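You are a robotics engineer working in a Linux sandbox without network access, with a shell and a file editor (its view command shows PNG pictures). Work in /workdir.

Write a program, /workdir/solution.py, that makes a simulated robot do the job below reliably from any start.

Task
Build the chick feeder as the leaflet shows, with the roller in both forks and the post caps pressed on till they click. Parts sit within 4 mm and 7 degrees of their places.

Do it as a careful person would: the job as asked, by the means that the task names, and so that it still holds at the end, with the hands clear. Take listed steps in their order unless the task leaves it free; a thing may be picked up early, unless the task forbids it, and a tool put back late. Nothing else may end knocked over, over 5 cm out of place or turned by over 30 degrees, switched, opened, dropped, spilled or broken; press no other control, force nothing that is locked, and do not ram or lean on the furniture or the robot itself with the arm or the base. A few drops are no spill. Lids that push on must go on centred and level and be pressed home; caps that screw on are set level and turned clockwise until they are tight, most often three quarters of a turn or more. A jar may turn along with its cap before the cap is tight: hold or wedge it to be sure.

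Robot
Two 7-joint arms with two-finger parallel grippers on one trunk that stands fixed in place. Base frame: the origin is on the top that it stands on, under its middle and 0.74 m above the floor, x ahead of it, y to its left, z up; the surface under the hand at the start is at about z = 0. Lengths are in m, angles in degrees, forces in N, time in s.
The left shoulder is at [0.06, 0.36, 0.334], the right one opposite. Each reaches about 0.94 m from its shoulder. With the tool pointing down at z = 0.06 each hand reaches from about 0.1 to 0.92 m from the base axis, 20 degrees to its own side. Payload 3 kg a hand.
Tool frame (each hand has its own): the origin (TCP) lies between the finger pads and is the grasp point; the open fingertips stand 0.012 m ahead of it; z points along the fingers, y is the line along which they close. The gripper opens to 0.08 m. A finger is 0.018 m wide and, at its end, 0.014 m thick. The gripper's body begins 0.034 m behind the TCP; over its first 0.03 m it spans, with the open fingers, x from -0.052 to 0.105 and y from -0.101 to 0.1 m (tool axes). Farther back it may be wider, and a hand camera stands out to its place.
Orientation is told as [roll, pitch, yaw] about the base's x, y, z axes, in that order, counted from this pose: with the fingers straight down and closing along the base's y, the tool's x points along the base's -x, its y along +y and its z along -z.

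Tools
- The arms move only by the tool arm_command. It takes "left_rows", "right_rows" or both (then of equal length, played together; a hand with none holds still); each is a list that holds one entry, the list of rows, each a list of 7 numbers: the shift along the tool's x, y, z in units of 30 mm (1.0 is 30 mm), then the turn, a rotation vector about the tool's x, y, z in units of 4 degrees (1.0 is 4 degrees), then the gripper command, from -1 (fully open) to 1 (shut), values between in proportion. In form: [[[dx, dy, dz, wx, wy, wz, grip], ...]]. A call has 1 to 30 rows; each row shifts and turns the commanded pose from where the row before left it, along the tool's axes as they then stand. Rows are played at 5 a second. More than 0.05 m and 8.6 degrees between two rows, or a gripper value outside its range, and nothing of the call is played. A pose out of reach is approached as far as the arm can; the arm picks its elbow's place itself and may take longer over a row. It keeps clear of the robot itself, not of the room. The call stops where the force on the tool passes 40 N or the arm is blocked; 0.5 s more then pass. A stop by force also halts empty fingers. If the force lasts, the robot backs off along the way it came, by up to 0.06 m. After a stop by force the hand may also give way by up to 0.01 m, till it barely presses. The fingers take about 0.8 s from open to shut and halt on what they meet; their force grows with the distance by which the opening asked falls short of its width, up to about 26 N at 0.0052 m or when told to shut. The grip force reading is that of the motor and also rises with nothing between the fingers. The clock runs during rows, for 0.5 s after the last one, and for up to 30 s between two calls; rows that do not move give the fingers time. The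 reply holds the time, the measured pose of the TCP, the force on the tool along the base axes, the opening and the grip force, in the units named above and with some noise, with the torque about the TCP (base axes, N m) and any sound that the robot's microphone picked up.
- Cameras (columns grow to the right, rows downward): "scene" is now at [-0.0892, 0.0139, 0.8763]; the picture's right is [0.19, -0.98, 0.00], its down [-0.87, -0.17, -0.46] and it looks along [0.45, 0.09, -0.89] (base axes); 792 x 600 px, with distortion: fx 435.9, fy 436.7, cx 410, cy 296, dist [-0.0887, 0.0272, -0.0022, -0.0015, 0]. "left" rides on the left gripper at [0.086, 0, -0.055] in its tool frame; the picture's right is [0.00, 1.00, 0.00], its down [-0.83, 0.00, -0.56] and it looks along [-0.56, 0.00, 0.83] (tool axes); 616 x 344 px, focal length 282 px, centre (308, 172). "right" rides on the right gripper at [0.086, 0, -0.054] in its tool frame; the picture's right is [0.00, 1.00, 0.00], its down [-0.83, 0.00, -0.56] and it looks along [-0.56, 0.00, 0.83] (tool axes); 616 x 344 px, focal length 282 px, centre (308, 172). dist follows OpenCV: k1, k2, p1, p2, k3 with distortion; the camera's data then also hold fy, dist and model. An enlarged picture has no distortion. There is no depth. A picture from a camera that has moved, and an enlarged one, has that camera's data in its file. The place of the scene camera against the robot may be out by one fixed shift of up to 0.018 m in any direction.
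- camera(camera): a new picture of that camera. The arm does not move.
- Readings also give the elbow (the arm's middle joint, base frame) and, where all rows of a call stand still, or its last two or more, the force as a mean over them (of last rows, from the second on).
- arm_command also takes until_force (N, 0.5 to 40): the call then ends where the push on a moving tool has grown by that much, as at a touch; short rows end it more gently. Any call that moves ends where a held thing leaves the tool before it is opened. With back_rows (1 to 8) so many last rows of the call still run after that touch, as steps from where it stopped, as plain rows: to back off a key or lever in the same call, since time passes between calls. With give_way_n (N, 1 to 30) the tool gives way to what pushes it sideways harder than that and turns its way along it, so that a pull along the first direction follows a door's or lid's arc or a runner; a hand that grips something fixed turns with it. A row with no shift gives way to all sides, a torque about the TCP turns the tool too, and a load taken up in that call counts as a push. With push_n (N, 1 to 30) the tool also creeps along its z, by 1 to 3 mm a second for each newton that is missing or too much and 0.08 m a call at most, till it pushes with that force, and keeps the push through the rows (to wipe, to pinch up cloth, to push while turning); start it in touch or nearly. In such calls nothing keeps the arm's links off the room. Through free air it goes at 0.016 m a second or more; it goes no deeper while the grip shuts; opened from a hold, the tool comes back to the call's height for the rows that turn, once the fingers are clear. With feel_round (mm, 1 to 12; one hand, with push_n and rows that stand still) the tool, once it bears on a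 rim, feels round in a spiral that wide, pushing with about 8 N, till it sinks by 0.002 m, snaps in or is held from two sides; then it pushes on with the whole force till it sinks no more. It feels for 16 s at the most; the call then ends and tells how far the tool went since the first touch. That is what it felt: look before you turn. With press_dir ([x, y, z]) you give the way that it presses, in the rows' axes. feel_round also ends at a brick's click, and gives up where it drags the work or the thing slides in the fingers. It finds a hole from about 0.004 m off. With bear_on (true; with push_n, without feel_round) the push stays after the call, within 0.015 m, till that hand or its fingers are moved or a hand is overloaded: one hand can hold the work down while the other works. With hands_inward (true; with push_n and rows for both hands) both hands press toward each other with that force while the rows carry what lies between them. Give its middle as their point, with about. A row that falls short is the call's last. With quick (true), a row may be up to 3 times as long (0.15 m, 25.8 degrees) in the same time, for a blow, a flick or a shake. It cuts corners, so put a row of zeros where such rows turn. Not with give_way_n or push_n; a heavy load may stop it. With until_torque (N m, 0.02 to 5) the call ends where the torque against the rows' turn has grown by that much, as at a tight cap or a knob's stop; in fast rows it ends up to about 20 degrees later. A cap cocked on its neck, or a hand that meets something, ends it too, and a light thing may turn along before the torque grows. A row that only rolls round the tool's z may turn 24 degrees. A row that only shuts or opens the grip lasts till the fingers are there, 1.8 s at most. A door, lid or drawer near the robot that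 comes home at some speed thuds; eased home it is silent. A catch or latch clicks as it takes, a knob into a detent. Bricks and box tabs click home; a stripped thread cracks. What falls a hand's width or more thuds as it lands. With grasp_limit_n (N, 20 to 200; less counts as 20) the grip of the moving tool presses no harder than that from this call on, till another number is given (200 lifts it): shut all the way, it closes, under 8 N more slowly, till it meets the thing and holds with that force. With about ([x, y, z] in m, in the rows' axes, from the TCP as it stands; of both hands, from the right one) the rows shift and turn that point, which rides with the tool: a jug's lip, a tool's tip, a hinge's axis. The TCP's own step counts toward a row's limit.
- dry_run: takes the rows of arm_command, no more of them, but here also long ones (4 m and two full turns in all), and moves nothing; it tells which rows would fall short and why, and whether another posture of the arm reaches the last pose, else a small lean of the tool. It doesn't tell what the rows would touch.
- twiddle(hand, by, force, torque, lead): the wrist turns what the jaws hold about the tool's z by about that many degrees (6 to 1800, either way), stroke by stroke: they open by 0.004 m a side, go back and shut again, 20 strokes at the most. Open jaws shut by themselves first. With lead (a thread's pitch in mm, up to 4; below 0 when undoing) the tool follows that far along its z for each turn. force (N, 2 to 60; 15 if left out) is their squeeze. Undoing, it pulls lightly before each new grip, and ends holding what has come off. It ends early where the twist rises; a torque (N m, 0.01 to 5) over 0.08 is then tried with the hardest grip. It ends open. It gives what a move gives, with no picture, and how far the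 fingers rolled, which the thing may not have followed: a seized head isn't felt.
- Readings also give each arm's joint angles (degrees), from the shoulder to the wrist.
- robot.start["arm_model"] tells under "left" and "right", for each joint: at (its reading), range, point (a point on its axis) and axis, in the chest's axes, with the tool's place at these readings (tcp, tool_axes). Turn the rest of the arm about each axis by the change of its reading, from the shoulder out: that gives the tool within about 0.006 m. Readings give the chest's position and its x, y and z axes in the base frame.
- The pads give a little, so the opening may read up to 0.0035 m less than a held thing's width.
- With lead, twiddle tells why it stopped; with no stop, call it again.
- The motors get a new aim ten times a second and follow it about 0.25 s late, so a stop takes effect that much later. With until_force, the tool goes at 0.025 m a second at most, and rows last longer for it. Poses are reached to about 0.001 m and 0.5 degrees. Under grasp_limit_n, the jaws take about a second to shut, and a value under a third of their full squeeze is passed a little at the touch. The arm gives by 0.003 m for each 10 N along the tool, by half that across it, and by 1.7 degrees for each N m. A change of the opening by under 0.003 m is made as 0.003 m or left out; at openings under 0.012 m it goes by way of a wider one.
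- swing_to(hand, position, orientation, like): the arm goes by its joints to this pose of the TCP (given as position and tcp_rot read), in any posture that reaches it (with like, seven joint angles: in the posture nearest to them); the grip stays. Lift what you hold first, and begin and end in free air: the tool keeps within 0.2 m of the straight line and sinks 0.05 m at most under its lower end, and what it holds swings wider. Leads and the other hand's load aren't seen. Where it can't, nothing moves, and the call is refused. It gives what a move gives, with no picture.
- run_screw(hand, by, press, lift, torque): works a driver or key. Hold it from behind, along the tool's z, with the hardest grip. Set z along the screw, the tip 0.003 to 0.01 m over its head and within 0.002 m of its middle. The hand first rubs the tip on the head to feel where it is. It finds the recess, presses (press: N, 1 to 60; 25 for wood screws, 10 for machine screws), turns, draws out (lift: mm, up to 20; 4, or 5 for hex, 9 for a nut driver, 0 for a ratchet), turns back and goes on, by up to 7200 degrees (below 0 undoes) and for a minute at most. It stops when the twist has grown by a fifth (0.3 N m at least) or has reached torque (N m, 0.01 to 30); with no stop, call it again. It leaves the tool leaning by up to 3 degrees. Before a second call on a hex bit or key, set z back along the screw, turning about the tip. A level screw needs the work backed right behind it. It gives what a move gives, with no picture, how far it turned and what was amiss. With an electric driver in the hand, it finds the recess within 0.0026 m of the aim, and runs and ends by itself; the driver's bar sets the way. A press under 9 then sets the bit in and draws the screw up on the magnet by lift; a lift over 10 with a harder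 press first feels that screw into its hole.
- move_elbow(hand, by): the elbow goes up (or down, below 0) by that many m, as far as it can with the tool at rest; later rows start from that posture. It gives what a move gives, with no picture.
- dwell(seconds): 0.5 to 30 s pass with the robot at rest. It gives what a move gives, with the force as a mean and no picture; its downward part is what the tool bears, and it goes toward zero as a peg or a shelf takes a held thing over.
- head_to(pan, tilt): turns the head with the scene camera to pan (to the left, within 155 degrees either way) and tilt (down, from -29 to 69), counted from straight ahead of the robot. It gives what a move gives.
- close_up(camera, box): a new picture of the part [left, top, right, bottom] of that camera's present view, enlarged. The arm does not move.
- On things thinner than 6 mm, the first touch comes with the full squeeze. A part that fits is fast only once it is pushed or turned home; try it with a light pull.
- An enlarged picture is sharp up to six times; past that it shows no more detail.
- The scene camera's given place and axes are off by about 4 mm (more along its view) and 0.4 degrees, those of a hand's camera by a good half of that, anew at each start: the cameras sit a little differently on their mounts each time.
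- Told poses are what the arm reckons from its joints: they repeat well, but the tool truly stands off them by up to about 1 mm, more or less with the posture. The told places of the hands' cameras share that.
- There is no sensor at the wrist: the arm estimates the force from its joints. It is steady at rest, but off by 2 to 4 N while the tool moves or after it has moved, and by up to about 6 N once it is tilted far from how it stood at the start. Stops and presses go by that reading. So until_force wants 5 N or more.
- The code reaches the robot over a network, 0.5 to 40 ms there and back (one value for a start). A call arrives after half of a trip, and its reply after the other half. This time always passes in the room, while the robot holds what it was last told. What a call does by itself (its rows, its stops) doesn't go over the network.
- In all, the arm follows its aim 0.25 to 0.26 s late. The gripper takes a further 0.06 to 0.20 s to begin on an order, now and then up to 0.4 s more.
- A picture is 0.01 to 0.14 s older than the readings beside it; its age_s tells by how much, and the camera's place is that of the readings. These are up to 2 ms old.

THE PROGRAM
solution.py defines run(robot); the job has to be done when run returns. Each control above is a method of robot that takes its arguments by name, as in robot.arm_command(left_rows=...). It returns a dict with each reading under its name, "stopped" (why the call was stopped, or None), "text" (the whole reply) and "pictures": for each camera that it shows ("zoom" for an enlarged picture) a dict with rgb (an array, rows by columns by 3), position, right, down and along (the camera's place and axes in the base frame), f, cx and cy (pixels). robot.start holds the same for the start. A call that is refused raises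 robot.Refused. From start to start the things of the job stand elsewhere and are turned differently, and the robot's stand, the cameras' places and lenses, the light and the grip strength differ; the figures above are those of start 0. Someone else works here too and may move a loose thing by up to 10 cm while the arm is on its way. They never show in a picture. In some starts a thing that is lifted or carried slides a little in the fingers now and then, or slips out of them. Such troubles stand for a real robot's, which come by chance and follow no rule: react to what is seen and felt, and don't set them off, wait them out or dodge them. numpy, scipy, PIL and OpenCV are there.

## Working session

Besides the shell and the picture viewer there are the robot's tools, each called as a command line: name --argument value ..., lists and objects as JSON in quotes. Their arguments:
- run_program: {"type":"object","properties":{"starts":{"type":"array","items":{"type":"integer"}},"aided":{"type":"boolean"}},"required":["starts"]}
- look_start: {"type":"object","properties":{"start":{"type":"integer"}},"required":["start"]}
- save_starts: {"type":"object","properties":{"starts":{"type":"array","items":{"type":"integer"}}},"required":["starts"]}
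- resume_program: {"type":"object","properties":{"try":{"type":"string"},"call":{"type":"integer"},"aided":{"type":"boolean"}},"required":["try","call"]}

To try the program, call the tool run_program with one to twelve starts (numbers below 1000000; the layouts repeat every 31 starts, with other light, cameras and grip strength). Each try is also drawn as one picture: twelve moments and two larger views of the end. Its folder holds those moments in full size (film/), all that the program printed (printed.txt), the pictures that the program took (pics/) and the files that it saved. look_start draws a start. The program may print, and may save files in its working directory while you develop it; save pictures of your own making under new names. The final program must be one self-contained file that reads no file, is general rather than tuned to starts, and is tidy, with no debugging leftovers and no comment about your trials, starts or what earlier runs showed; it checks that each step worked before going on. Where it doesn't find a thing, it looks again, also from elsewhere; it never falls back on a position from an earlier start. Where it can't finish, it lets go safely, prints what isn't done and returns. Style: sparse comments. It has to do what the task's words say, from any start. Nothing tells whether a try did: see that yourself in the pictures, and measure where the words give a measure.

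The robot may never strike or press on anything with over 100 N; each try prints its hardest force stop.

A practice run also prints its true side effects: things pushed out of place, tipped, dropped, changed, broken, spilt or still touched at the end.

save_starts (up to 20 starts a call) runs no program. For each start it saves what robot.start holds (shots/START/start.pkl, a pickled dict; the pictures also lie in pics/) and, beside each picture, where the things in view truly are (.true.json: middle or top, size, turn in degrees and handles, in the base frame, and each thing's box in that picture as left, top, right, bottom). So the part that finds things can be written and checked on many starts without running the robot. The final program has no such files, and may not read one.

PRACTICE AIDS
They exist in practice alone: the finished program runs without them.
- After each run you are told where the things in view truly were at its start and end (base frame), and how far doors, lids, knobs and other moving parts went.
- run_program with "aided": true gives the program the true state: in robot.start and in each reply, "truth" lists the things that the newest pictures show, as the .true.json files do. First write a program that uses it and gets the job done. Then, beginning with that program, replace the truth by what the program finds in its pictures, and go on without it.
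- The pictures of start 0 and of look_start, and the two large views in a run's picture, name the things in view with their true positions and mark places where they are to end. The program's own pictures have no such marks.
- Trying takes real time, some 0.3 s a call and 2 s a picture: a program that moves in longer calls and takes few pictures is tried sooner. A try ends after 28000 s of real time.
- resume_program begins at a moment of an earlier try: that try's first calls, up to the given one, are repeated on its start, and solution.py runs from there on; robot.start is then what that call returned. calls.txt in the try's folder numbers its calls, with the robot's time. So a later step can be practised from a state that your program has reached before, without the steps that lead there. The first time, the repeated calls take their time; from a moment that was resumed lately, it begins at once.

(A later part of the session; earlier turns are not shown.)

```bash
cd /workdir && wc -l src/*.py && grep -v "stops so far" runs/062_start223/log.txt | sed -n 1,60p | cut -c1-220
```

```text
    97 src/a_head.py
   204 src/b_shapes.py
   239 src/c_vision.py
   259 src/d_find.py
   147 src/e_kin.py
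   179 src/f_rig.py
   466 src/g_plan.py
   661 src/h_job.py
  2252 total
SURVEY t=95 base [385.2 -209.8 37.7][-0.0 0.0 90.0] ['t', 'd', 'd', 'h', 'h', 'h', 'h', 'h', 'p', 'p', 'r', 'c', 'c'] {'left': '[1.8 1.1 -3.8][0.1 0.2 -0.1]', 'right': '[-1.1 -0.1 -0.6][-0.1 -0.0 0.2]', 'scene': '[-0.8 3
FETCH cap [224.9 -342.6 0.0][0.0 0.0 95.1]
#40 t=95 PICK cap left cost 8.1 tool [0.0 0.0 16.9][0.0 15.0 -128.0] part [224.9 -342.6 0.0][0.0 0.0 95.1]
  sight pic 17 0.77 0.72 [-0.56 0.12 -0.32][0.00 0.01 -0.00] err[-0.6 0.5 -0.3] tilt 0
  #47 t=128 arm_c l {} [224.4 -342.6 75.6] F [0.7, 1.1, -0.6] w 0.066  ["left hand out of reach, approached as far as the arm can: row 2 (row 2: the arm would meet the robot's body; short by 0.007 m and 0.0 degrees)"]
  !! Refusal the left hand fell short by 24 mm
  REVIEWED t=136 pic 25 [('trough', '[166 -140 0]'), ('divider', '[279 -499 4]'), ('divider', '[279 -449 4]'), ('post', '[375 180 3]'), ('post', '[375 105 3]'), ('roller', '[342 35 15]'), ('cap', '[224 -342 -0]'), ('cap'
FETCH cap [224.4 -342.5 -0.3][0.0 -0.0 95.1]
#59 t=136 PICK cap left cost 10.4 tool [0.0 0.0 17.9][0.0 30.0 -70.0] part [224.4 -342.5 -0.3][0.0 -0.0 95.1]
  sight pic 25 0.78 0.85 [0.12 -0.52 0.13][-0.02 -0.05 0.42] err[-0.5 0.0 -0.2] tilt 0
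  sight pic 26 0.82 0.82 [-0.03 0.19 -0.23][-0.00 0.01 -0.35] err[-0.6 0.2 -0.4] tilt 0
  #69 t=175 arm_c l {'until_force': 7} [223.6 -343.5 16.7] F [1.3, -0.3, 1.3] w 0.062  
  sight pic 27 0.78 0.80 [-0.01 0.08 -0.37][0.02 0.01 -0.16] err[-0.6 0.3 -0.8] tilt 0
  !! Trouble the cap was not gripped well: the jaws are 41 mm apart
  REVIEWED t=189 pic 35 [('trough', '[166 -140 0]'), ('divider', '[279 -499 4]'), ('divider', '[279 -449 4]'), ('post', '[375 180 3]'), ('post', '[375 105 3]'), ('roller', '[342 35 15]'), ('cap', '[224 -343 -1]'), ('cap'
FETCH cap [224.4 -342.7 -0.8][-0.0 -0.0 95.0]
#85 t=189 PICK cap right cost 14.9 tool [0.0 0.0 16.9][0.0 15.0 -142.0] part [224.4 -342.7 -0.8][-0.0 -0.0 95.0]
  sight pic 35 0.70 0.66 [0.39 0.04 0.57][-0.01 -0.06 1.49] err[0.8 0.3 -0.2] tilt 0
  sight pic 36 0.79 0.74 [-0.11 -0.18 -0.44][0.01 0.09 -0.23] err[0.7 0.1 -0.7] tilt 0
  #96 t=234 arm_c r {'until_force': 7} [225.1 -343.0 16.4] F [-0.9, -1.2, 1.8] w 0.066  
  sight pic 37 0.77 0.75 [0.11 -0.03 -0.09][-0.04 0.06 -0.05] err[0.8 0.1 -0.8] tilt 0
  held [46.2] hold vs nominal [0.16 0.00 0.29][-9.89 -0.06 36.78]
  #102 t=243 swing r {} [336.5 -357.1 104.0] F [-1.0, -0.2, 0.6] w 0.0 stopped (right hand): the held thing left the tool; the commanded pose is now the measured one ['posture off 43: [-43.6, 20.2, 58.9, 148.7, 136.6, -3
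  !! Dropped the cap slipped out of the fingers
  RETRIEVE cap pic 45 [224.8 -342.9 -0.8][0.1 0.0 96.2] None
  tumbled 2 0.95 [388.1 -344.4 45.8][-138.3 -56.5 155.8] err[-1.4 -3.5 -4.9] tilt 180
  tumbled 3 0.88 [378.8 -348.9 40.7][-26.4 -21.7 -74.9] err[-0.1 -1.0 1.1] tilt 180
  tumbled 4 0.90 [373.9 -347.7 45.0][-81.1 -25.2 -76.4] err[0.4 -1.0 -0.7] tilt 180
  fallen cap pic 47 views 4 0.54 [0.51 0.51 0.64 0.51] [381.5 -344.4 55.6][180.0 -1.7 13.9] err[-0.2 -0.3 -0.4] tilt 180 cpu 4.6
  REVIEWED t=285 pic 48 [('trough', '[166 -140 0]'), ('divider', '[279 -499 4]'), ('divider', '[279 -449 4]'), ('post', '[375 180 3]'), ('post', '[375 105 3]'), ('roller', '[342 35 15]'), ('cap', '[91 -562 0]'), ('cap', 
FETCH cap [90.8 -561.9 0.0][0.0 0.0 123.5]
#120 t=285 PICK cap right cost 7.0 tool [0.0 0.0 16.9][0.0 -15.0 70.0] part [90.8 -561.9 0.0][0.0 0.0 123.5]
  sight pic 48 0.67 0.54 [-0.20 -0.23 -0.60][-0.02 -0.08 -0.52] err[-0.4 -0.1 -0.6] tilt 0
  sight pic 49 0.67 0.55 [-0.02 -0.13 0.08][-0.14 -0.07 0.15] err[-0.4 -0.2 -0.5] tilt 0
  #130 t=332 arm_c r {'until_force': 7} [90.2 -561.8 16.5] F [0.8, 0.4, 0.6] w 0.062  
  sight pic 50 0.73 0.54 [0.34 -0.04 0.34][0.01 -0.08 0.31] err[-0.1 -0.3 -0.2] tilt 0
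  held [33.3] hold vs nominal [0.15 0.03 -0.60][-0.11 0.20 -0.01]
  #138 REFUSED swing_to {'hand': 'right', 'position': [0.3706159701724877, -0.7260063965902411, 0.1153557019463604], 'orientation': [18.99091343486186, -10.735300792923857, -113.01473438685599], 'like': [-27.364384622973
  !! Refusal the right arm cannot swing there: it found no way there; nothing moved
  #143 t=351 arm_c r {'until_force': 6} [590.3 -600.1 16.5] F [0.1, -0.5, 1.8] w 0.0333 stopped in row 22 (right hand): the force on the tool changed by as much as was asked; the commanded 
  let go, spring 0.0
  fetched True [590.1 -599.9 0.0][-0.2 0.0 -146.7]
#146 t=355 PICK trough left cost 0.6 tool [0.0 0.0 26.0][0.0 -0.0 180.0] part [165.9 -139.7 0.0][0.0 0.0 76.2]
  sight pic 51 0.78 0.74 [-0.64 -0.14 -0.71][-0.08 -0.08 0.03] err[0.2 0.2 -0.7] tilt 0
  sight pic 52 0.75 0.69 [-0.13 -0.10 -0.01][0.01 0.16 -0.00] err[0.1 0.1 -0.7] tilt 0
  #155 t=368 arm_c l {'until_force': 7} [165.2 -139.6 25.5] F [1.3, 0.1, 2.1] w 0.0739  
  sight pic 53 0.79 0.70 [-0.07 -0.17 -0.24][-0.09 0.04 -0.00] err[0.1 -0.1 -1.0] tilt 0
  held [55.8] hold vs nominal [-0.63 -0.08 0.46][0.17 -0.18 -0.19]
  measure pic 54 sup [0.80 0.76] [78 78 79] dhold [0.16 0.52 0.15][0.12 -0.29 0.03] vs seat [0.83 0.64 95.21][0.24 -0.22 0.04] dbase [0.00 0.00 0.00] err[-0.0 -0.2 -1.1] tilt 0
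  #164 t=380 arm_c l {'until_force': 8} [385.5 -209.2 70.2] F [-0.6, 0.3, 2.6] w 0.0558  
  measure pic 56 sup [0.79 0.82] [21 80 80] dhold [0.08 -2.48 0.05][-5.60 -0.18 -0.08] vs seat [0.81 -3.02 11.95][-5.76 -0.09 0.06] dbase [-0.44 0.00 0.01] err[-0.5 0.2 -0.5] tilt 6
  #170 t=384 arm_c l {'until_force': 8} [385.2 -209.2 69.5] F [0.4, -0.6, 1.4] w 0.0558  
  #174 t=388 arm_c l {'until_force': 6} [384.3 -209.8 68.9] F [-0.6, 1.4, -0.4] w 0.0558 stopped in row 4 (left hand): the force on the tool changed by as much as was asked; the commanded p 
  lower ->11.8 (entry 7) True
  #175 t=405 arm_c l {'push_n': 10, 'feel_round': 3} [384.7 -211.3 68.9] F [-1.6, 2.3, 5.6] w 0.0558  ['the left tool went since the first touch: [0.0003, -0.0014, 0.0]']
  enter 0 False 4.8
  measure pic 58 sup [0.80 0.81] [21 80 80] dhold [-0.03 -3.43 0.32][-7.65 0.07 0.24] vs seat [-0.25 -4.39 12.13][-6.31 -0.29 -0.43] dbase [0.44 -0.00 0.02] err[-0.1 0.0 -1.3] tilt 6
  #179 t=407 arm_c l {'until_force': 8} [384.6 -211.5 68.6] F [-0.2, 0.9, 6.6] w 0.0558  
  watch 1 t=421
  measure pic 60 sup [0.79 0.90 0.67] [29 72 73] dhold [-0.01 -2.99 0.37][-6.62 0.07 -0.20] vs seat [0.28 -1.26 11.82][-6.53 -0.08 0.11] dbase [0.01 0.00 0.03] err[-0.5 -0.8 -0.6] tilt 6
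```

```bash
cd /workdir && cat src/h_job.py
```

```text
# ---------------------------------------------------------------- the job

ATTEMPTS = 8
RESTARTS = 12


class Moved(Trouble):
    """The part is no longer where it was seen."""


class Blocked(Trouble):
    """The hand cannot get there."""


class Step:
    """A part's place on the base in mm, and how far above that place it starts to go in."""

    def __init__(self, shape, x, z, entry):
        self.shape, self.place, self.entry = shape, shift(x * MM, 0, z * MM), entry * MM
        self.hover = self.entry + 0.04 + 0.4 * shape.half[0]  # a long part may have tipped in the fingers
        self.part = None


def leaflet_steps():
    return ([Step(TROUGH, 0, -7, 7)] + [Step(DIVIDER, x, -4, 37) for x in DIVIDER_AT]
            + [Step(HOOP, x, -22, 22) for x in HOOP_AT] + [Step(POST, x, -24, 24) for x in POST_AT]
            + [Step(ROLLER, 0, 98, 36)] + [Step(CAP, x, 113, 8) for x in POST_AT])


def nearest_twin(shape, T, like):
    return min((T @ twin for twin in shape.twins), key=lambda option: apart(option, like)[1])


class Job:
    def __init__(self, robot):
        self.rig, self.steps = Rig(robot), leaflet_steps()
        self.room, self.planner, self.lost = None, None, {}

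    # ---- getting about

    def swing(self, hand, q, T=None, splits=4):
        """Swings to the posture q; in halves where the way is long or bowed, or the robot finds none."""
        tools = hand.arm.place(np.linspace(hand.q, q, 9))[0]
        T, path = tools[-1] if T is None else T, tools[:, :3, 3]
        bow = np.linalg.norm(path - np.linspace(path[0], path[-1], 9), axis=1).max()
        sag = min(path[0, 2], path[-1, 2]) - path[:, 2].min()
        if not splits or (bow < 0.15 and sag < 0.035 and np.abs(q - hand.q).max() < 130):
            try:
                return self.rig.swing(hand, T, q)
            except Refusal:
                if apart(hand.T, T)[0] < 0.12 and bow < 0.01 and np.abs(q - hand.q).max() < 40:
                    return self.rig.go(hand, T)
                if not splits:
                    raise
        self.swing(hand, (hand.q + q) / 2, splits=splits - 1)
        self.swing(hand, q, T, splits - 1)

    def travel(self, hand, T, q):
        """Swings to the pose T in the posture q."""
        refused = []
        while len(refused) < 5:
            route = next(self.planner.routes(hand, q, refused), None)
            if route is None:
                break
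            try:
                for via in route:
                    self.swing(hand, via, T if via is route[-1] else None)
                return
            except Refusal:
                refused.append(np.array([hand.q, via]))
        raise Blocked(f"there is no clear way for the {hand.name} arm")

    def park(self, *hands):
        for hand in hands:
            try:
                if apart(hand.T, hand.park[0])[0] > 0.02:
                    self.travel(hand, *hand.park)
            except Blocked:
                for one in (self.rig.other(hand), hand):
                    self.travel(one, *one.park)

    def peek(self, hands, points, distance, headings, slant=34, come_back=False):
        """A picture of the points from a hand's camera, or None where no hand gets there."""
        for hand, T, q in itertools.islice(self.planner.vantages(hands, points, distance, headings, slant), 3):
            start = hand.aim, hand.q
            try:
                self.travel(hand, T, q)
            except Blocked:
                continue
            view = self.rig.look(hand.name)
            if come_back:
                self.travel(hand, *start)
            return view
        return None

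    # ---- finding things

    def survey(self):
        rig = self.rig
        for hand in rig.hands:
            rig.glide(hand, raised(hand.T, max(0.0, 0.45 - hand.T[2, 3])), step=0.04)
            rig.swing(hand, *hand.park)
        for pan, tilt in ((0, 62), (12, 58), (-12, 58)):
            rig.robot.head_to(pan=pan, tilt=tilt)
            view = rig.overview()
            self.room = Room(rig.trunk, *table_top(view))
            bases = find(BASE, view, self.room.on_table, most=2)
            if bases and bases[0].support > 0.6:
                break
        else:
            raise Trouble("the base was not found")
        rig.mounts.add(view, bases[0])
        view.T = view.told @ rig.mounts.mend["scene"]
        self.planner, self.room.base = Planner(rig, self.room), rig.mounts.base
        view.balance = rig.balance["scene"] = colour_balance(view, self.room.base)
        for fit in find(LEAFLET, view, self.room.on_table):
            self.room.fixed += [(LEAFLET, fit.T), (STAND, fit.T @ spin(y=-29))]
        self.spot(view)
        self.calibrate()
        self.search()
        view.T = view.told @ rig.mounts.mend["scene"]
        self.anchor(view)
        self.room.fixed += fixtures(view, self.room.things(), self.room.on_table)

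    def calibrate(self):
        """Both hands look at the bare base from several sides, which tells how each camera sits."""
        rig, room = self.rig, self.room
        for hand in rig.hands:
            seen = 0
            for distance, heading in ((0.26, 90), (0.2, 0), (0.2, 180), (0.3, 270)):
                points = carry(room.base, grid((-60, 60), (-40, 40), 3))
                view = self.peek([hand], points, distance, [heading + heading_of(room.base) % 180 - 90])
                if view is None:
                    continue
                doubt = spread(3, 0.5) if seen else spread((10, 10, 4), (0.5, 0.5, 1))
                fit = Fit(BASE, room.base, doubt, [view], room.beside_base(), tries=300)
                if fit.support > 0.55:
                    rig.mounts.add(view, fit)
                    rig.balance.setdefault(hand.name, colour_balance(view, fit.T))
                    seen += 1
                    self.settle(rig.mounts.base)
            if not seen:
                raise Trouble(f"the {hand.name} camera did not see the base")
            self.park(hand)

    def settle(self, base):
        """Moves all that the head has seen along with the base, to where the hands see it."""
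        room = self.room
        change = shift(*(base - room.base)[:2, 3]) @ pose(room.base[:3, 3]) @ spin(
            z=heading_of(base) - heading_of(room.base)) @ pose(-room.base[:3, 3])
        room.base, room.fixed = base, [(shape, change @ T) for shape, T in room.fixed]
        for part in room.parts:
            part.T = change @ part.T

    def missing(self, shape):
        return sum(step.shape is shape for step in self.steps) - sum(p.shape is shape for p in self.room.parts)

    def spot(self, view):
        """Takes note of the missing parts that the picture shows."""
        room = self.room
        view.blockers += [(shape, T) for shape, T in room.fixed if shape is LEAFLET]
        for shape in GRASPS:
            if self.missing(shape):
                for fit in find(shape, view, room.on_table, room.things(), self.missing(shape)):
                    room.parts.append(Part(shape, fit.T, LOOKS[shape].rest[2, 3]))
                    rack = pose((*fit.T[:2, 3], 0)) @ spin(z=heading_of(fit.T))
                    if shape in RACKS and all(apart(rack, T)[0] > 0.02 for _, T in room.fixed):
                        room.fixed.append((RACKS[shape], rack))

    def search(self):
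        """Looks for missing parts with the hands' cameras, first where the head cannot see."""
        room = self.room
        spots = grid(np.arange(40, 800, 45), np.arange(-900, 900, 45), 10)
        spots = spots[room.on_table(spots) & (Solids(room.bounds + room.fixed).distance(spots) > 0.01)]
        worth = np.where(Solids(self.rig.head.blockers + room.things()).hide(self.rig.head.eye, spots), 1.0, 0.02)
        worth *= np.where(spots[:, 0] < 0.55, 1.0, 0.1)
        for _ in range(24):
            if not any(self.missing(shape) for shape in GRASPS):
                return
            close = cdist(spots, spots) < 0.12
            best = (close @ worth + 0.1 * worth).argmax()
            view = self.peek(self.rig.hands, spots[best] + grid(0, 0, (0, 10, 20)), 0.3, np.random.default_rng(best).permutation(12) * 30)
            worth[close[best]] *= 0.5
            if view is not None:
                self.spot(view)
                pixels, depth = view.project(spots)
                hidden = Solids(view.blockers + room.things()).hide(view.eye, spots)
                worth[view.shows(pixels, 25) & (depth < 0.42) & ~hidden] *= 0.02

    def review(self):
        """Looks over the table again, forgets the parts that have gone from their places and finds them anew."""
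        room = self.room
        self.park(*self.rig.hands)
        view = self.rig.overview()
        self.anchor(view)
        for part in [p for shape in GRASPS for p in room.loose(shape)]:
            around = Solids(view.blockers + room.things(part))
            hidden = around.hide(view.eye, carry(part.T, LOOKS[part.shape].core)).mean()
            gone = hidden < 0.3 and tinge(part.shape, part.T, view, view.marks(LOOKS[part.shape].tint)) < 0.4
            if not part.views if part.rest is None else gone:
                self.forget(part)
        if all(part.rest is not None for part in self.lost):
            self.spot(view)
        for part in self.lost:
            self.retrieve(part, view)
        self.spot(view)
        self.search()
        self.lost = {part: near for part, near in self.lost.items() if self.missing(part.shape)}

    def retrieve(self, part, overview):
        """Looks from several sides round where a part was lost. One that has fallen may lie anyhow."""
        room, shape, views = self.room, part.shape, [overview]
        places = grid(np.arange(0, 900, 10), np.arange(-900, 900, 10), np.arange(10, 130, 10))
        places, near, rough = places[room.on_table(places)], self.lost[part] * (1, 1, 0) + 0.03 * UP, part.T
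        away = np.linalg.norm(places - near, axis=1)
        for heading, radius in zip(np.arange(7) * 130, np.linspace(0.2, 0.5, 7)):
            if not self.missing(shape):
                return
            views += filter(None, [self.peek(self.rig.hands, near + grid(across(35, 4), across(35, 4), 20), 0.3, [heading])])
            if part.rest is not None:
                self.spot(views[-1])
            if not self.missing(shape):
                return
            rough, score = tumbled(shape, views, places[away < away.min() + radius], room.things(), rough)
            if score > 0.3:
                near = carry(rough, shape.middle)
            fit = len(views) > 3 and find_fallen(shape, views, [part.T, *rolled_over(shape, rough)], room.things())
            if fit and fit.support > 0.45 and (fit.supports > 0.35).sum() > 2:
                room.parts.append(Part(shape, fit.T, None))
                room.parts[-1].failed, room.parts[-1].views = part.failed, views[1:]

    def anchor(self, view, held=()):
        """Corrects a picture's pose so that it shows the base where it is known to be."""
        room = self.room
        fit = Fit(BASE, self.rig.mounts.base, spread(1.0, 0.1), [view], room.beside_base() + list(held), tries=60)
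        view.T = room.base @ inverse(fit.T) @ view.T

    def forget(self, part, near=None):
        self.room.parts.remove(part)
        self.lost[part] = part.middle if near is None else near

    def sight(self, hand, part, views, doubt):
        """Adds a picture from the hand to the views and measures the loose part again."""
        shape, view, first = part.shape, self.rig.look(hand.name), not views and part.rest is not None
        views.append(view)
        if shape is ROLLER:
            views = [self.rig.close_up(carry(part.T, shape.corners))] + views
        part.settle()
        for earlier in [part.views] + [[]] * bool(part.views):
            fit = Fit(shape, part.T, part.doubt(doubt), earlier + views, self.room.things(part), tries=max(120, int(40 * doubt)))
            needed = (0.52 if first else 0.44) - 0.25 * tinge(shape, fit.T, view, view.marks(LOOKS[shape].tint))
            if fit.supports[-1] > needed and (shape is not ROLLER or fit.lengthwise > 0.25):
                part.T, part.views = fit.T, earlier
                return fit
        if not part.held:
            self.forget(part)
        raise Moved(f"the {shape.name} has been moved")

    # ---- picking up

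    def grip(self, plan):
        """Brings the open jaws round the part, looking as they go, and shuts them."""
        rig, planner, part, hand, grasp = self.rig, self.planner, plan.part, plan.hand, plan.grasp
        part.failed.append((hand, grasp))
        found = planner.approach(hand, part.T @ grasp.T, grasp.opening, *planner.surroundings(rig.other(hand)),
                                 give=2 * MM, lengthwise=part.held)
        if found is None:
            raise Trouble(f"the {part.shape.name} cannot be reached")
        _, hand.way, q = found

        def over(height):
            return raised(part.T @ grasp.T, height, hand.way)

        def room_at(T):
            return planner.hand_gap(T, grasp.opening, planner.surroundings(rig.other(hand))[0])

        rig.jaws(hand, grasp.opening)
        self.travel(hand, over(HOVER), q)
        hand.way_out, views = hand.aim, []
        self.sight(hand, part, views, 9.0 if part.held else 3.0)
        for side in (-0.06, 0.06) * (grasp.width < 0.01):  # thin parts are seen edge on from straight above
            T = hand.aim @ shift(y=side)
            if room_at(T) > 0.01 and hand.arm.follow(hand.q, T) is not None:
                rig.go(hand, T)
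                self.sight(hand, part, views, 2.0)
                rig.go(hand, over(HOVER - 0.02))
                break
        if room_at(over(MM)) < -1.5 * MM:
            raise Moved(f"the {part.shape.name} lies otherwise than it seemed")
        rig.go(hand, over(0.035))
        self.sight(hand, part, views, 1.5)
        rig.trim(hand, over(0.035))
        part.views = []
        if rig.glide(hand, raised(hand.aim, -0.035, hand.way), step=0.004, until_force=7):
            raise Trouble(f"the fingers met something beside the {part.shape.name}")
        self.sight(hand, part, views, 1.0)
        rig.trim(hand, over(0))
        if apart(hand.T, over(0))[0] > 3 * MM:
            raise Trouble(f"the hand does not get to the {part.shape.name}")
        if grasp not in GRASPS[part.shape]:  # round a fallen part the fingertips go down to what it lies on
            rig.glide(hand, raised(hand.aim, -4 * MM, hand.way), step=0.001, until_force=5)
        rig.jaws(hand, 0)
        shut = next((T for width, T in grasp.outcomes if -3.5 * MM < hand.width - width < 2.5 * MM), None)
        if shut is None:
            raise Trouble(f"the {part.shape.name} was not gripped well: the jaws are {hand.width / MM:.0f} mm apart")
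        hand.part, hand.held_width, part.held = part, hand.width, True
        miss = inverse(hand.T) @ part.T @ grasp.T
        hand.hold = shift(y=-miss[1, 3]) @ miss @ inverse(shut)  # the jaws centre the part

    def pick(self, plan):
< truncated lines 313-362 >
...f measure(self, hand, step, watched=False):
        """Looks at the held part and at its place from the hand, the head and perhaps the other hand."""
        rig, room, shape = self.rig, self.room, step.shape
        views = self.watch(hand) if watched else []
        T = hand.T @ hand.hold
        views[:0] = rig.look(hand.name), rig.close_up(np.vstack([carry(T, shape.corners), carry(room.base, BASE.corners)]))
        room.put_base(rig.mounts.base)
        cov = spread((0.9, 0.9, 0.2), (0.05, 0.05, 0.15))
        room.put_base(Fit(BASE, room.base, cov, views[:1], room.beside_base() + [(shape, T)], tries=60).T)
        for view in views[1:]:
            self.anchor(view, [(shape, T)])
        taker = self.taker(step)
        if taker:
            cov = spread((0.6, 0.6, 0.3), (0.05, 0.05, 0.3) if taker.shape is TROUGH else (0.3, 0.3, 0.7))
            taker.part.T = Fit(taker.shape, self.seat(taker), cov, views, room.things(taker.part) + [(shape, T)], tries=30).T
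        fit = self.in_fingers(hand, views)
        if fit.support < 0.55 and not watched:
            return self.measure(hand, step, watched=True)
        if fit.support < 0.35:
            raise Trouble(f"the {shape.name} cannot be made out in the fingers")
        hand.hold = inverse(hand.T) @ fit.T

    def in_fingers(self, hand, views):
        """The best fit of the held part, which may have slid or tipped."""
        shape, fits = hand.part.shape, []
        aside = any(view.camera == self.rig.other(hand).name for view in views)
        edge_on = hand.width < 0.01 and not aside  # only a view from the side tells how a thin part has slid
        for doubt, tipped in ((0.5, 0), (2, 0), (6, 0), (12, 0), (6, 14), (6, -14), (6, 28), (6, -28)):
            if len(fits) > 2 and (edge_on or max(fit.support for fit in fits) > 0.62):
                break
            T, slip = hand.T @ spin(y=tipped) @ hand.hold, 0.3 if edge_on else doubt
            cov = spread((slip, 0.3, slip), (2 + doubt if shape is HOOP else 0.3, min(slip, 6), 0.4), hand.T)
            arm = lever(T[:3, 3] - hand.T[:3, 3])
            fits.append(Fit(shape, T, arm @ cov @ arm.T, views, self.room.things(), tries=int(30 + 40 * doubt)))
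        return next(fit for fit in fits if fit.support > max(f.support for f in fits) - 0.03)

    def mouth(self, hand, step):
        """The pose in which the held part starts to go in."""
        return raised(self.seat(step, hand.T @ hand.hold), step.entry)

    def bring(self, hand, T):
        """Moves the held part to the pose T, finely."""
        target = T @ inverse(hand.hold)
        distance, angle = apart(hand.T, target)
        if (distance < 3 * MM and angle < 2) or not self.rig.glide(hand, target, step=0.005, until_force=8):
            self.rig.trim(hand, target, hand.hold[:3, 3])

    def height(self, hand, step):
        return (hand.T @ hand.hold)[2, 3] - self.seat(step)[2, 3]

    def lower(self, hand, step, to, force=6):
        """Lowers the held part to that height above its place. Tells whether it touched on the way."""
        down = self.height(hand, step) - to
        return bool(self.rig.glide(hand, raised(hand.aim, -down), step=0.0012, until_force=force))

    def hook(self, hand, step, side):
        """From a touch on the rim: dips one corner of a square part, draws it against its mate, sets the part straight."""
        mouth = raised(self.mouth(hand, step), self.height(hand, step) - step.entry)
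        outward = np.array([np.sign(mouth[:3, 0] @ (mouth - self.room.base)[:3, 3]), side, 0])
        corner = 13 * MM * outward * (1 if step.shape is POST else -1)

        def tilted(aside, depth, angle):
            lean = pose(corner + (aside * outward - depth * UP) * MM, turn(unit(np.cross(UP, corner)) * angle * DEG))
            return mouth @ lean @ shift(*-corner) @ inverse(hand.hold)

        self.rig.glide(hand, raised(hand.aim, 4 * MM))
        self.rig.glide(hand, tilted(-2, -3, 14), step=0.01)
        self.rig.trim(hand, tilted(-2, -3, 14), hand.hold[:3, 3])
        for stage in ((-2, 3.3, 14), (2, 3.3, 14), (2.3, 3.6, 7), (2.3, 4.2, 0), (0, 4.6, 0)):
            if self.rig.glide(hand, tilted(*stage), step=0.004, until_force=8):
                return

    def enter(self, hand, step, attempt):
        """Gets the held part a little way in. Tells whether it went."""
        def blocked():
            return self.height(hand, step) > step.entry - 3.3 * MM

        self.bring(hand, raised(self.mouth(hand, step), 3 * MM))
        if self.lower(hand, step, step.entry - 6 * MM) and step.shape in (TROUGH, DIVIDER, HOOP):
            self.rig.feel(hand, push_n=10, feel_round=3 + attempt // 2)
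        elif blocked() and step.shape in (POST, CAP):
            self.hook(hand, step, (-1) ** attempt)
        return not blocked()

    def insert(self, hand, step):
        rig = self.rig
        for attempt in range(ATTEMPTS):
            self.measure(hand, step)
            self.bring(hand, raised(self.mouth(hand, step), 4 * MM))
            hand.way_out = raised(hand.aim, 0.01)
            self.measure(hand, step, watched=attempt > 0)
            rig.heard = ""
            if self.enter(hand, step, attempt):
                self.lower(hand, step, -3 * MM, force=10)
                if step.shape is CAP and self.height(hand, step) < 3.5 * MM:
                    rig.glide(hand, raised(hand.aim, -12 * MM), step=0.001, until_force=24)
                if step.shape is CAP and rig.clicked():
                    return
                self.measure(hand, step)
                if self.seated(step, hand.T @ hand.hold, 7 if step.shape is HOOP else 4):
                    return
            rig.glide(hand, raised(hand.aim, step.entry + 6 * MM - self.height(hand, step)), step=0.005)
        raise Trouble(f"the {step.shape.name} does not go in")

    def press(self, hand, step):
        """Presses a cap home with the shut fingertips."""
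        rig = self.rig
        top = shift(*carry(self.seat(step), (0, 0, 18 * MM)) + UP * 12 * MM) @ spin(z=heading_of(hand.T) + 180) @ POINTING_DOWN
        rig.jaws(hand, 0)
        for force in (28, 36):
            rig.go(hand, raised(top, 0.01))
            rig.trim(hand, raised(top, 0.01))
            rig.glide(hand, raised(top, -0.014), step=0.001, until_force=force)
            if rig.clicked():
                break
        else:
            print("A cap sits on its post, but no click was heard.")
        rig.go(hand, raised(top, 0.06))

    def let_go(self, hand):
        part, hand.part = hand.part, None
        part.T, part.held, part.rest = hand.T @ hand.hold, self.rig.other(hand).part is part, None
        if apart(hand.aim, hand.T)[0] > 2 * MM:  # a hand that still presses would spring on as it opens
            self.rig.glide(hand, hand.T)
        hand.way_out = raised(hand.aim, 0.06, hand.way)
        if hand.held_width > 12 * MM:  # jaws that part at once can flick a light part aside
            self.rig.jaws(hand, hand.held_width + 2 * MM)
        self.rig.jaws(hand, hand.held_width + 14 * MM)
        self.rig.go(hand, hand.way_out, step=0.015)
        hand.way_out = None
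        return part

    def carry_to(self, hand, seats, height):
        """Takes the held part to that height over the first of the seats that it can be brought to."""
        solids, other = self.room.solids(), self.rig.other(hand).body()
        for give, seat in itertools.product((0.0, 3 * MM), seats):
            T = off_table(seat @ inverse(hand.hold), hand.width + 12 * MM)
            found = self.planner.approach(hand, T, hand.width + 12 * MM, solids, other, height, give)
            if found:
                _, hand.way, q = found
                self.travel(hand, raised(T, height, hand.way), q)
                return seat
        raise Blocked(f"the {hand.part.shape.name} cannot be brought to its place")

    def set_down(self, hand, spots, early=8 * MM):
        """Sets the held part down at one of the spots. It may touch that much earlier than expected."""
        spot = self.carry_to(hand, spots, 0.04)
        above, down = hand.aim, raised(hand.aim, -0.04, hand.way)
        self.rig.glide(hand, raised(down, -4 * MM), step=0.002, until_force=6)
        if hand.T[2, 3] > down[2, 3] + early:
            self.rig.go(hand, above)
            raise Blocked(f"the {hand.part.shape.name} met something on its way down")
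        if apart(spot, hand.part.T)[0] > 0.02:
            hand.part.failed = []
        sure, part = hand.part.rest is not None and spot[2, 2] > 0.99, self.let_go(hand)
        part.T[2, 3], part.rest = spot[2, 3], spot[2, 3] if sure else None

    # ---- the steps

    def seats(self, step):
        return [self.seat(step) @ twin for twin in step.shape.twins if twin[2, 2] > 0]

    def fetch(self, part, step, to_come=()):
        """Moves a part that is hard to get at to the open table. Tells whether there was a way."""
        spots = self.planner.free_spots(part, self.seats(step), step.hover, to_come) if part.upright else []
        plan = self.planner.plan(part, spots, 0.04, fine=False)
        if not plan and part.rest is None:
            plan, spots = self.planner.rescue(part), []
        if plan:
            self.pick(plan)
            self.set_down(plan.hand, [plan.seat] + spots)
            if part.rest is None:
                self.review()
        return bool(plan)

    def look_ahead(self):
        """Moves the roller and the caps aside in good time where the growing feeder would shut them in."""
        for shape in (ROLLER, CAP):
            index = [step.shape for step in self.steps].index(shape)
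            step, to_come = self.steps[index], [(s.shape, self.seat(s)) for s in self.steps[:index]]
            for part in self.room.loose(shape):
                if not part.handy and len(part.failed) < 3 and not self.steps[index - 1].part:
                    plan = self.planner.plan_ahead(part, self.seats(step), step.hover, to_come)
                    part.handy = bool(plan and plan.cost < 6) or self.fetch(part, step, to_come)

    def choose(self, step):
        """A plan for the step, if need be after moving a part to where it is easier to take."""
        planner, seats = self.planner, self.seats(step)
        for _ in range(4):
            loose = sorted(self.room.loose(step.shape), key=lambda part: np.linalg.norm(part.middle - seats[0][:3, 3]))
            for fallen in (True, False):  # a fallen part may be in the way
                parts = [part for part in loose if (part.rest is None) == fallen]
                plans = (planner.plan(part, seats, step.hover) or planner.relay(part, seats, step.hover) for part in parts)
                plans = list(itertools.islice(filter(None, plans), 2))
                if plans:
                    return min(plans, key=lambda plan: plan.cost)
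                if any(self.fetch(part, step) for part in parts):
                    break
            else:
                break
        for part in self.room.loose(step.shape):
            self.forget(part)
        raise Trouble(f"no {step.shape.name} was found that can be taken")

    def build(self, step):
        self.look_ahead()
        plan = self.choose(step)
        self.pick(plan)
        if plan.then:
            self.hand_over(plan.hand, plan.then)
            plan = plan.then
        hand = plan.hand
        self.carry_to(hand, [plan.seat] + self.seats(step), step.hover)
        self.insert(hand, step)
        part = self.let_go(hand)
        if step.shape is CAP and not self.rig.clicked():
            self.press(hand, step)
        seat = self.seat(step, part.T)
        fit = Fit(step.shape, seat, spread(1.5, 2.0 if step.shape is HOOP else 0.7), [self.rig.look(hand.name)],
                  self.room.things(part))
        part.T = fit.T
        if step.shape is CAP and self.rig.clicked():
            part.T = seat
        elif fit.support < 0.3 or not self.seated(step, fit.T, 4):
            raise Trouble(f"the {step.shape.name} did not stay in its place")
        part.built, step.part = True, part

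    def put_away(self, hand):
        """Puts what the hand holds back where it was, or else on the open table."""
        part = hand.part
        self.park(self.rig.other(hand))
        step = next(s for s in self.steps if s.shape is part.shape and not s.part)
        fit = self.in_fingers(hand, self.watch(hand) + [self.rig.look(hand.name)])
        if fit.support > 0.55:
            hand.hold = inverse(hand.T) @ fit.T
        try:
            self.set_down(hand, hand.homes)
        except Blocked:
            hanging = self.planner.open_spots(part, grounded(part.shape, POINTING_DOWN @ hand.hold))
            spots = self.planner.free_spots(part, self.seats(step), step.hover) + list(itertools.islice(hanging, 12))
            self.set_down(hand, spots, early=0.035)

    def free(self, hand):
        """Takes the hand out of where it is and empties it."""
        if hand.part and hand.empty():
            hand.part.rest = None
            self.forget(hand.part, carry(hand.T @ hand.hold, hand.part.shape.middle))
            hand.part = None
        if hand.way_out is not None:
            if not hand.part:
                self.rig.jaws(hand, max(hand.width + 12 * MM, OPEN * (1 - hand.grip) / 2))
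            self.rig.glide(hand, hand.way_out, step=0.006)
            hand.way_out = None
        if hand.part:
            self.put_away(hand)

    def lay_down(self, hand):
        """Lowers what the hand still holds until it rests on something, and lets go."""
        if hand.part:
            self.rig.glide(hand, raised(hand.aim, -hand.T[2, 3]), step=0.005, until_force=6)
            self.let_go(hand)

    def by_load(self):
        return sorted(self.rig.hands, key=lambda hand: hand.part is not None)

    def complete(self, step):
        for attempt in range(RESTARTS):
            try:
                if attempt:
                    for hand in self.by_load():
                        self.free(hand)
                    self.review()
                return self.build(step)
            except Trouble:
                if attempt == RESTARTS - 1:
                    raise

    def work(self):
        self.survey()
        for step in self.steps:
            self.complete(step)

    def leave(self):
        """Ends with both hands empty and clear of the work."""
        for action, hand in itertools.product((self.free, self.lay_down, self.park), self.by_load()):
            try:
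                action(hand)
            except (Trouble, self.rig.robot.Refused) as trouble:
                print(f"While clearing the hands: {trouble}.")


def run(robot):
    job = Job(robot)
    try:
        job.work()
    except Exception as trouble:  # whatever it was, the hands are emptied and cleared
        print(f"Stopped: {trouble}.")
    job.leave()
    undone = [step.shape.name for step in job.steps if not step.part]
    print(f"Not done: {', '.join(undone)}." if undone else "The feeder is built.")
```

```bash
cd /workdir && sed -n 305,366p src/h_job.py
```

```text
        shut = next((T for width, T in grasp.outcomes if -3.5 * MM < hand.width - width < 2.5 * MM), None)
        if shut is None:
            raise Trouble(f"the {part.shape.name} was not gripped well: the jaws are {hand.width / MM:.0f} mm apart")
        hand.part, hand.held_width, part.held = part, hand.width, True
        miss = inverse(hand.T) @ part.T @ grasp.T
        hand.hold = shift(y=-miss[1, 3]) @ miss @ inverse(shut)  # the jaws centre the part

    def pick(self, plan):
        rig, part, hand = self.rig, plan.part, plan.hand
        self.park(rig.other(hand))
        self.grip(plan)
        hand.homes = [part.T]
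        lift = 0.008 if part.shape in (TROUGH, CAP) else 0.03
        if rig.glide(hand, raised(hand.aim, lift), step=0.006):
            hand.part, part.held = None, False
            raise Trouble(f"the {part.shape.name} does not come up")
        rig.go(hand, raised(hand.aim, HOVER - lift, hand.way))
        hand.way_out = None

    def hand_over(self, giver, plan):
        meeting = self.planner.meeting(giver, plan.grasp)
        if meeting is None:
            raise Blocked(f"the {plan.part.shape.name} cannot be passed to the other hand")
        self.travel(giver, *meeting[1:])
        plan.part.T, giver.way = giver.T @ giver.hold, -giver.T[:3, 2]
        self.grip(plan)
        plan.hand.homes, plan.hand.way_out = [], None
        self.let_go(giver)
        self.park(giver)

    # ---- putting in

    def taker(self, step):
        """The step already done whose part takes this step's part, unless the base does."""
        takers = [s for s in self.steps if s.part and s.shape is {DIVIDER: TROUGH, CAP: POST}.get(step.shape)]
        return min(takers, key=lambda s: apart(s.place, step.place)[0], default=None)

    def seat(self, step, like=None):
        """Where the step's part belongs; of poses that look the same, the one most like the given one."""
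        T, taker = self.room.base @ step.place, self.taker(step)
        if taker:
            T = nearest_twin(taker.shape, taker.part.T, self.room.base) @ inverse(taker.place) @ step.place
        return T if like is None else nearest_twin(step.shape, T, like)

    def seated(self, step, T, mm):
        """Whether the part at T is within that many mm of its place, with no corner standing higher than that."""
        seat, corners = self.seat(step, T), step.shape.corners
        distance, angle = apart(T, seat)
        return max(distance, *(carry(T, corners) - carry(seat, corners))[:, 2]) < mm * MM and angle < 5.5

    def watch(self, hand):
        """A picture of the held part from the side, by the other hand, if that gets there."""
        shape, side = hand.part.shape, heading_of(hand.T) + 90
        points = carry(hand.T @ hand.hold, shape.middle + shape.half * grid((-1, 1), (-1, 1), (-1, 0)) * 1100)
        view = self.peek([self.rig.other(hand)], points, 0.25, [side, side + 180], slant=55, come_back=True)
        return [view] if view else []

    def measure(self, hand, step, watched=False):
        """Looks at the held part and at its place from the hand, the head and perhaps the other hand."""
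        rig, room, shape = self.rig, self.room, step.shape
        views = self.watch(hand) if watched else []
        T = hand.T @ hand.hold
```

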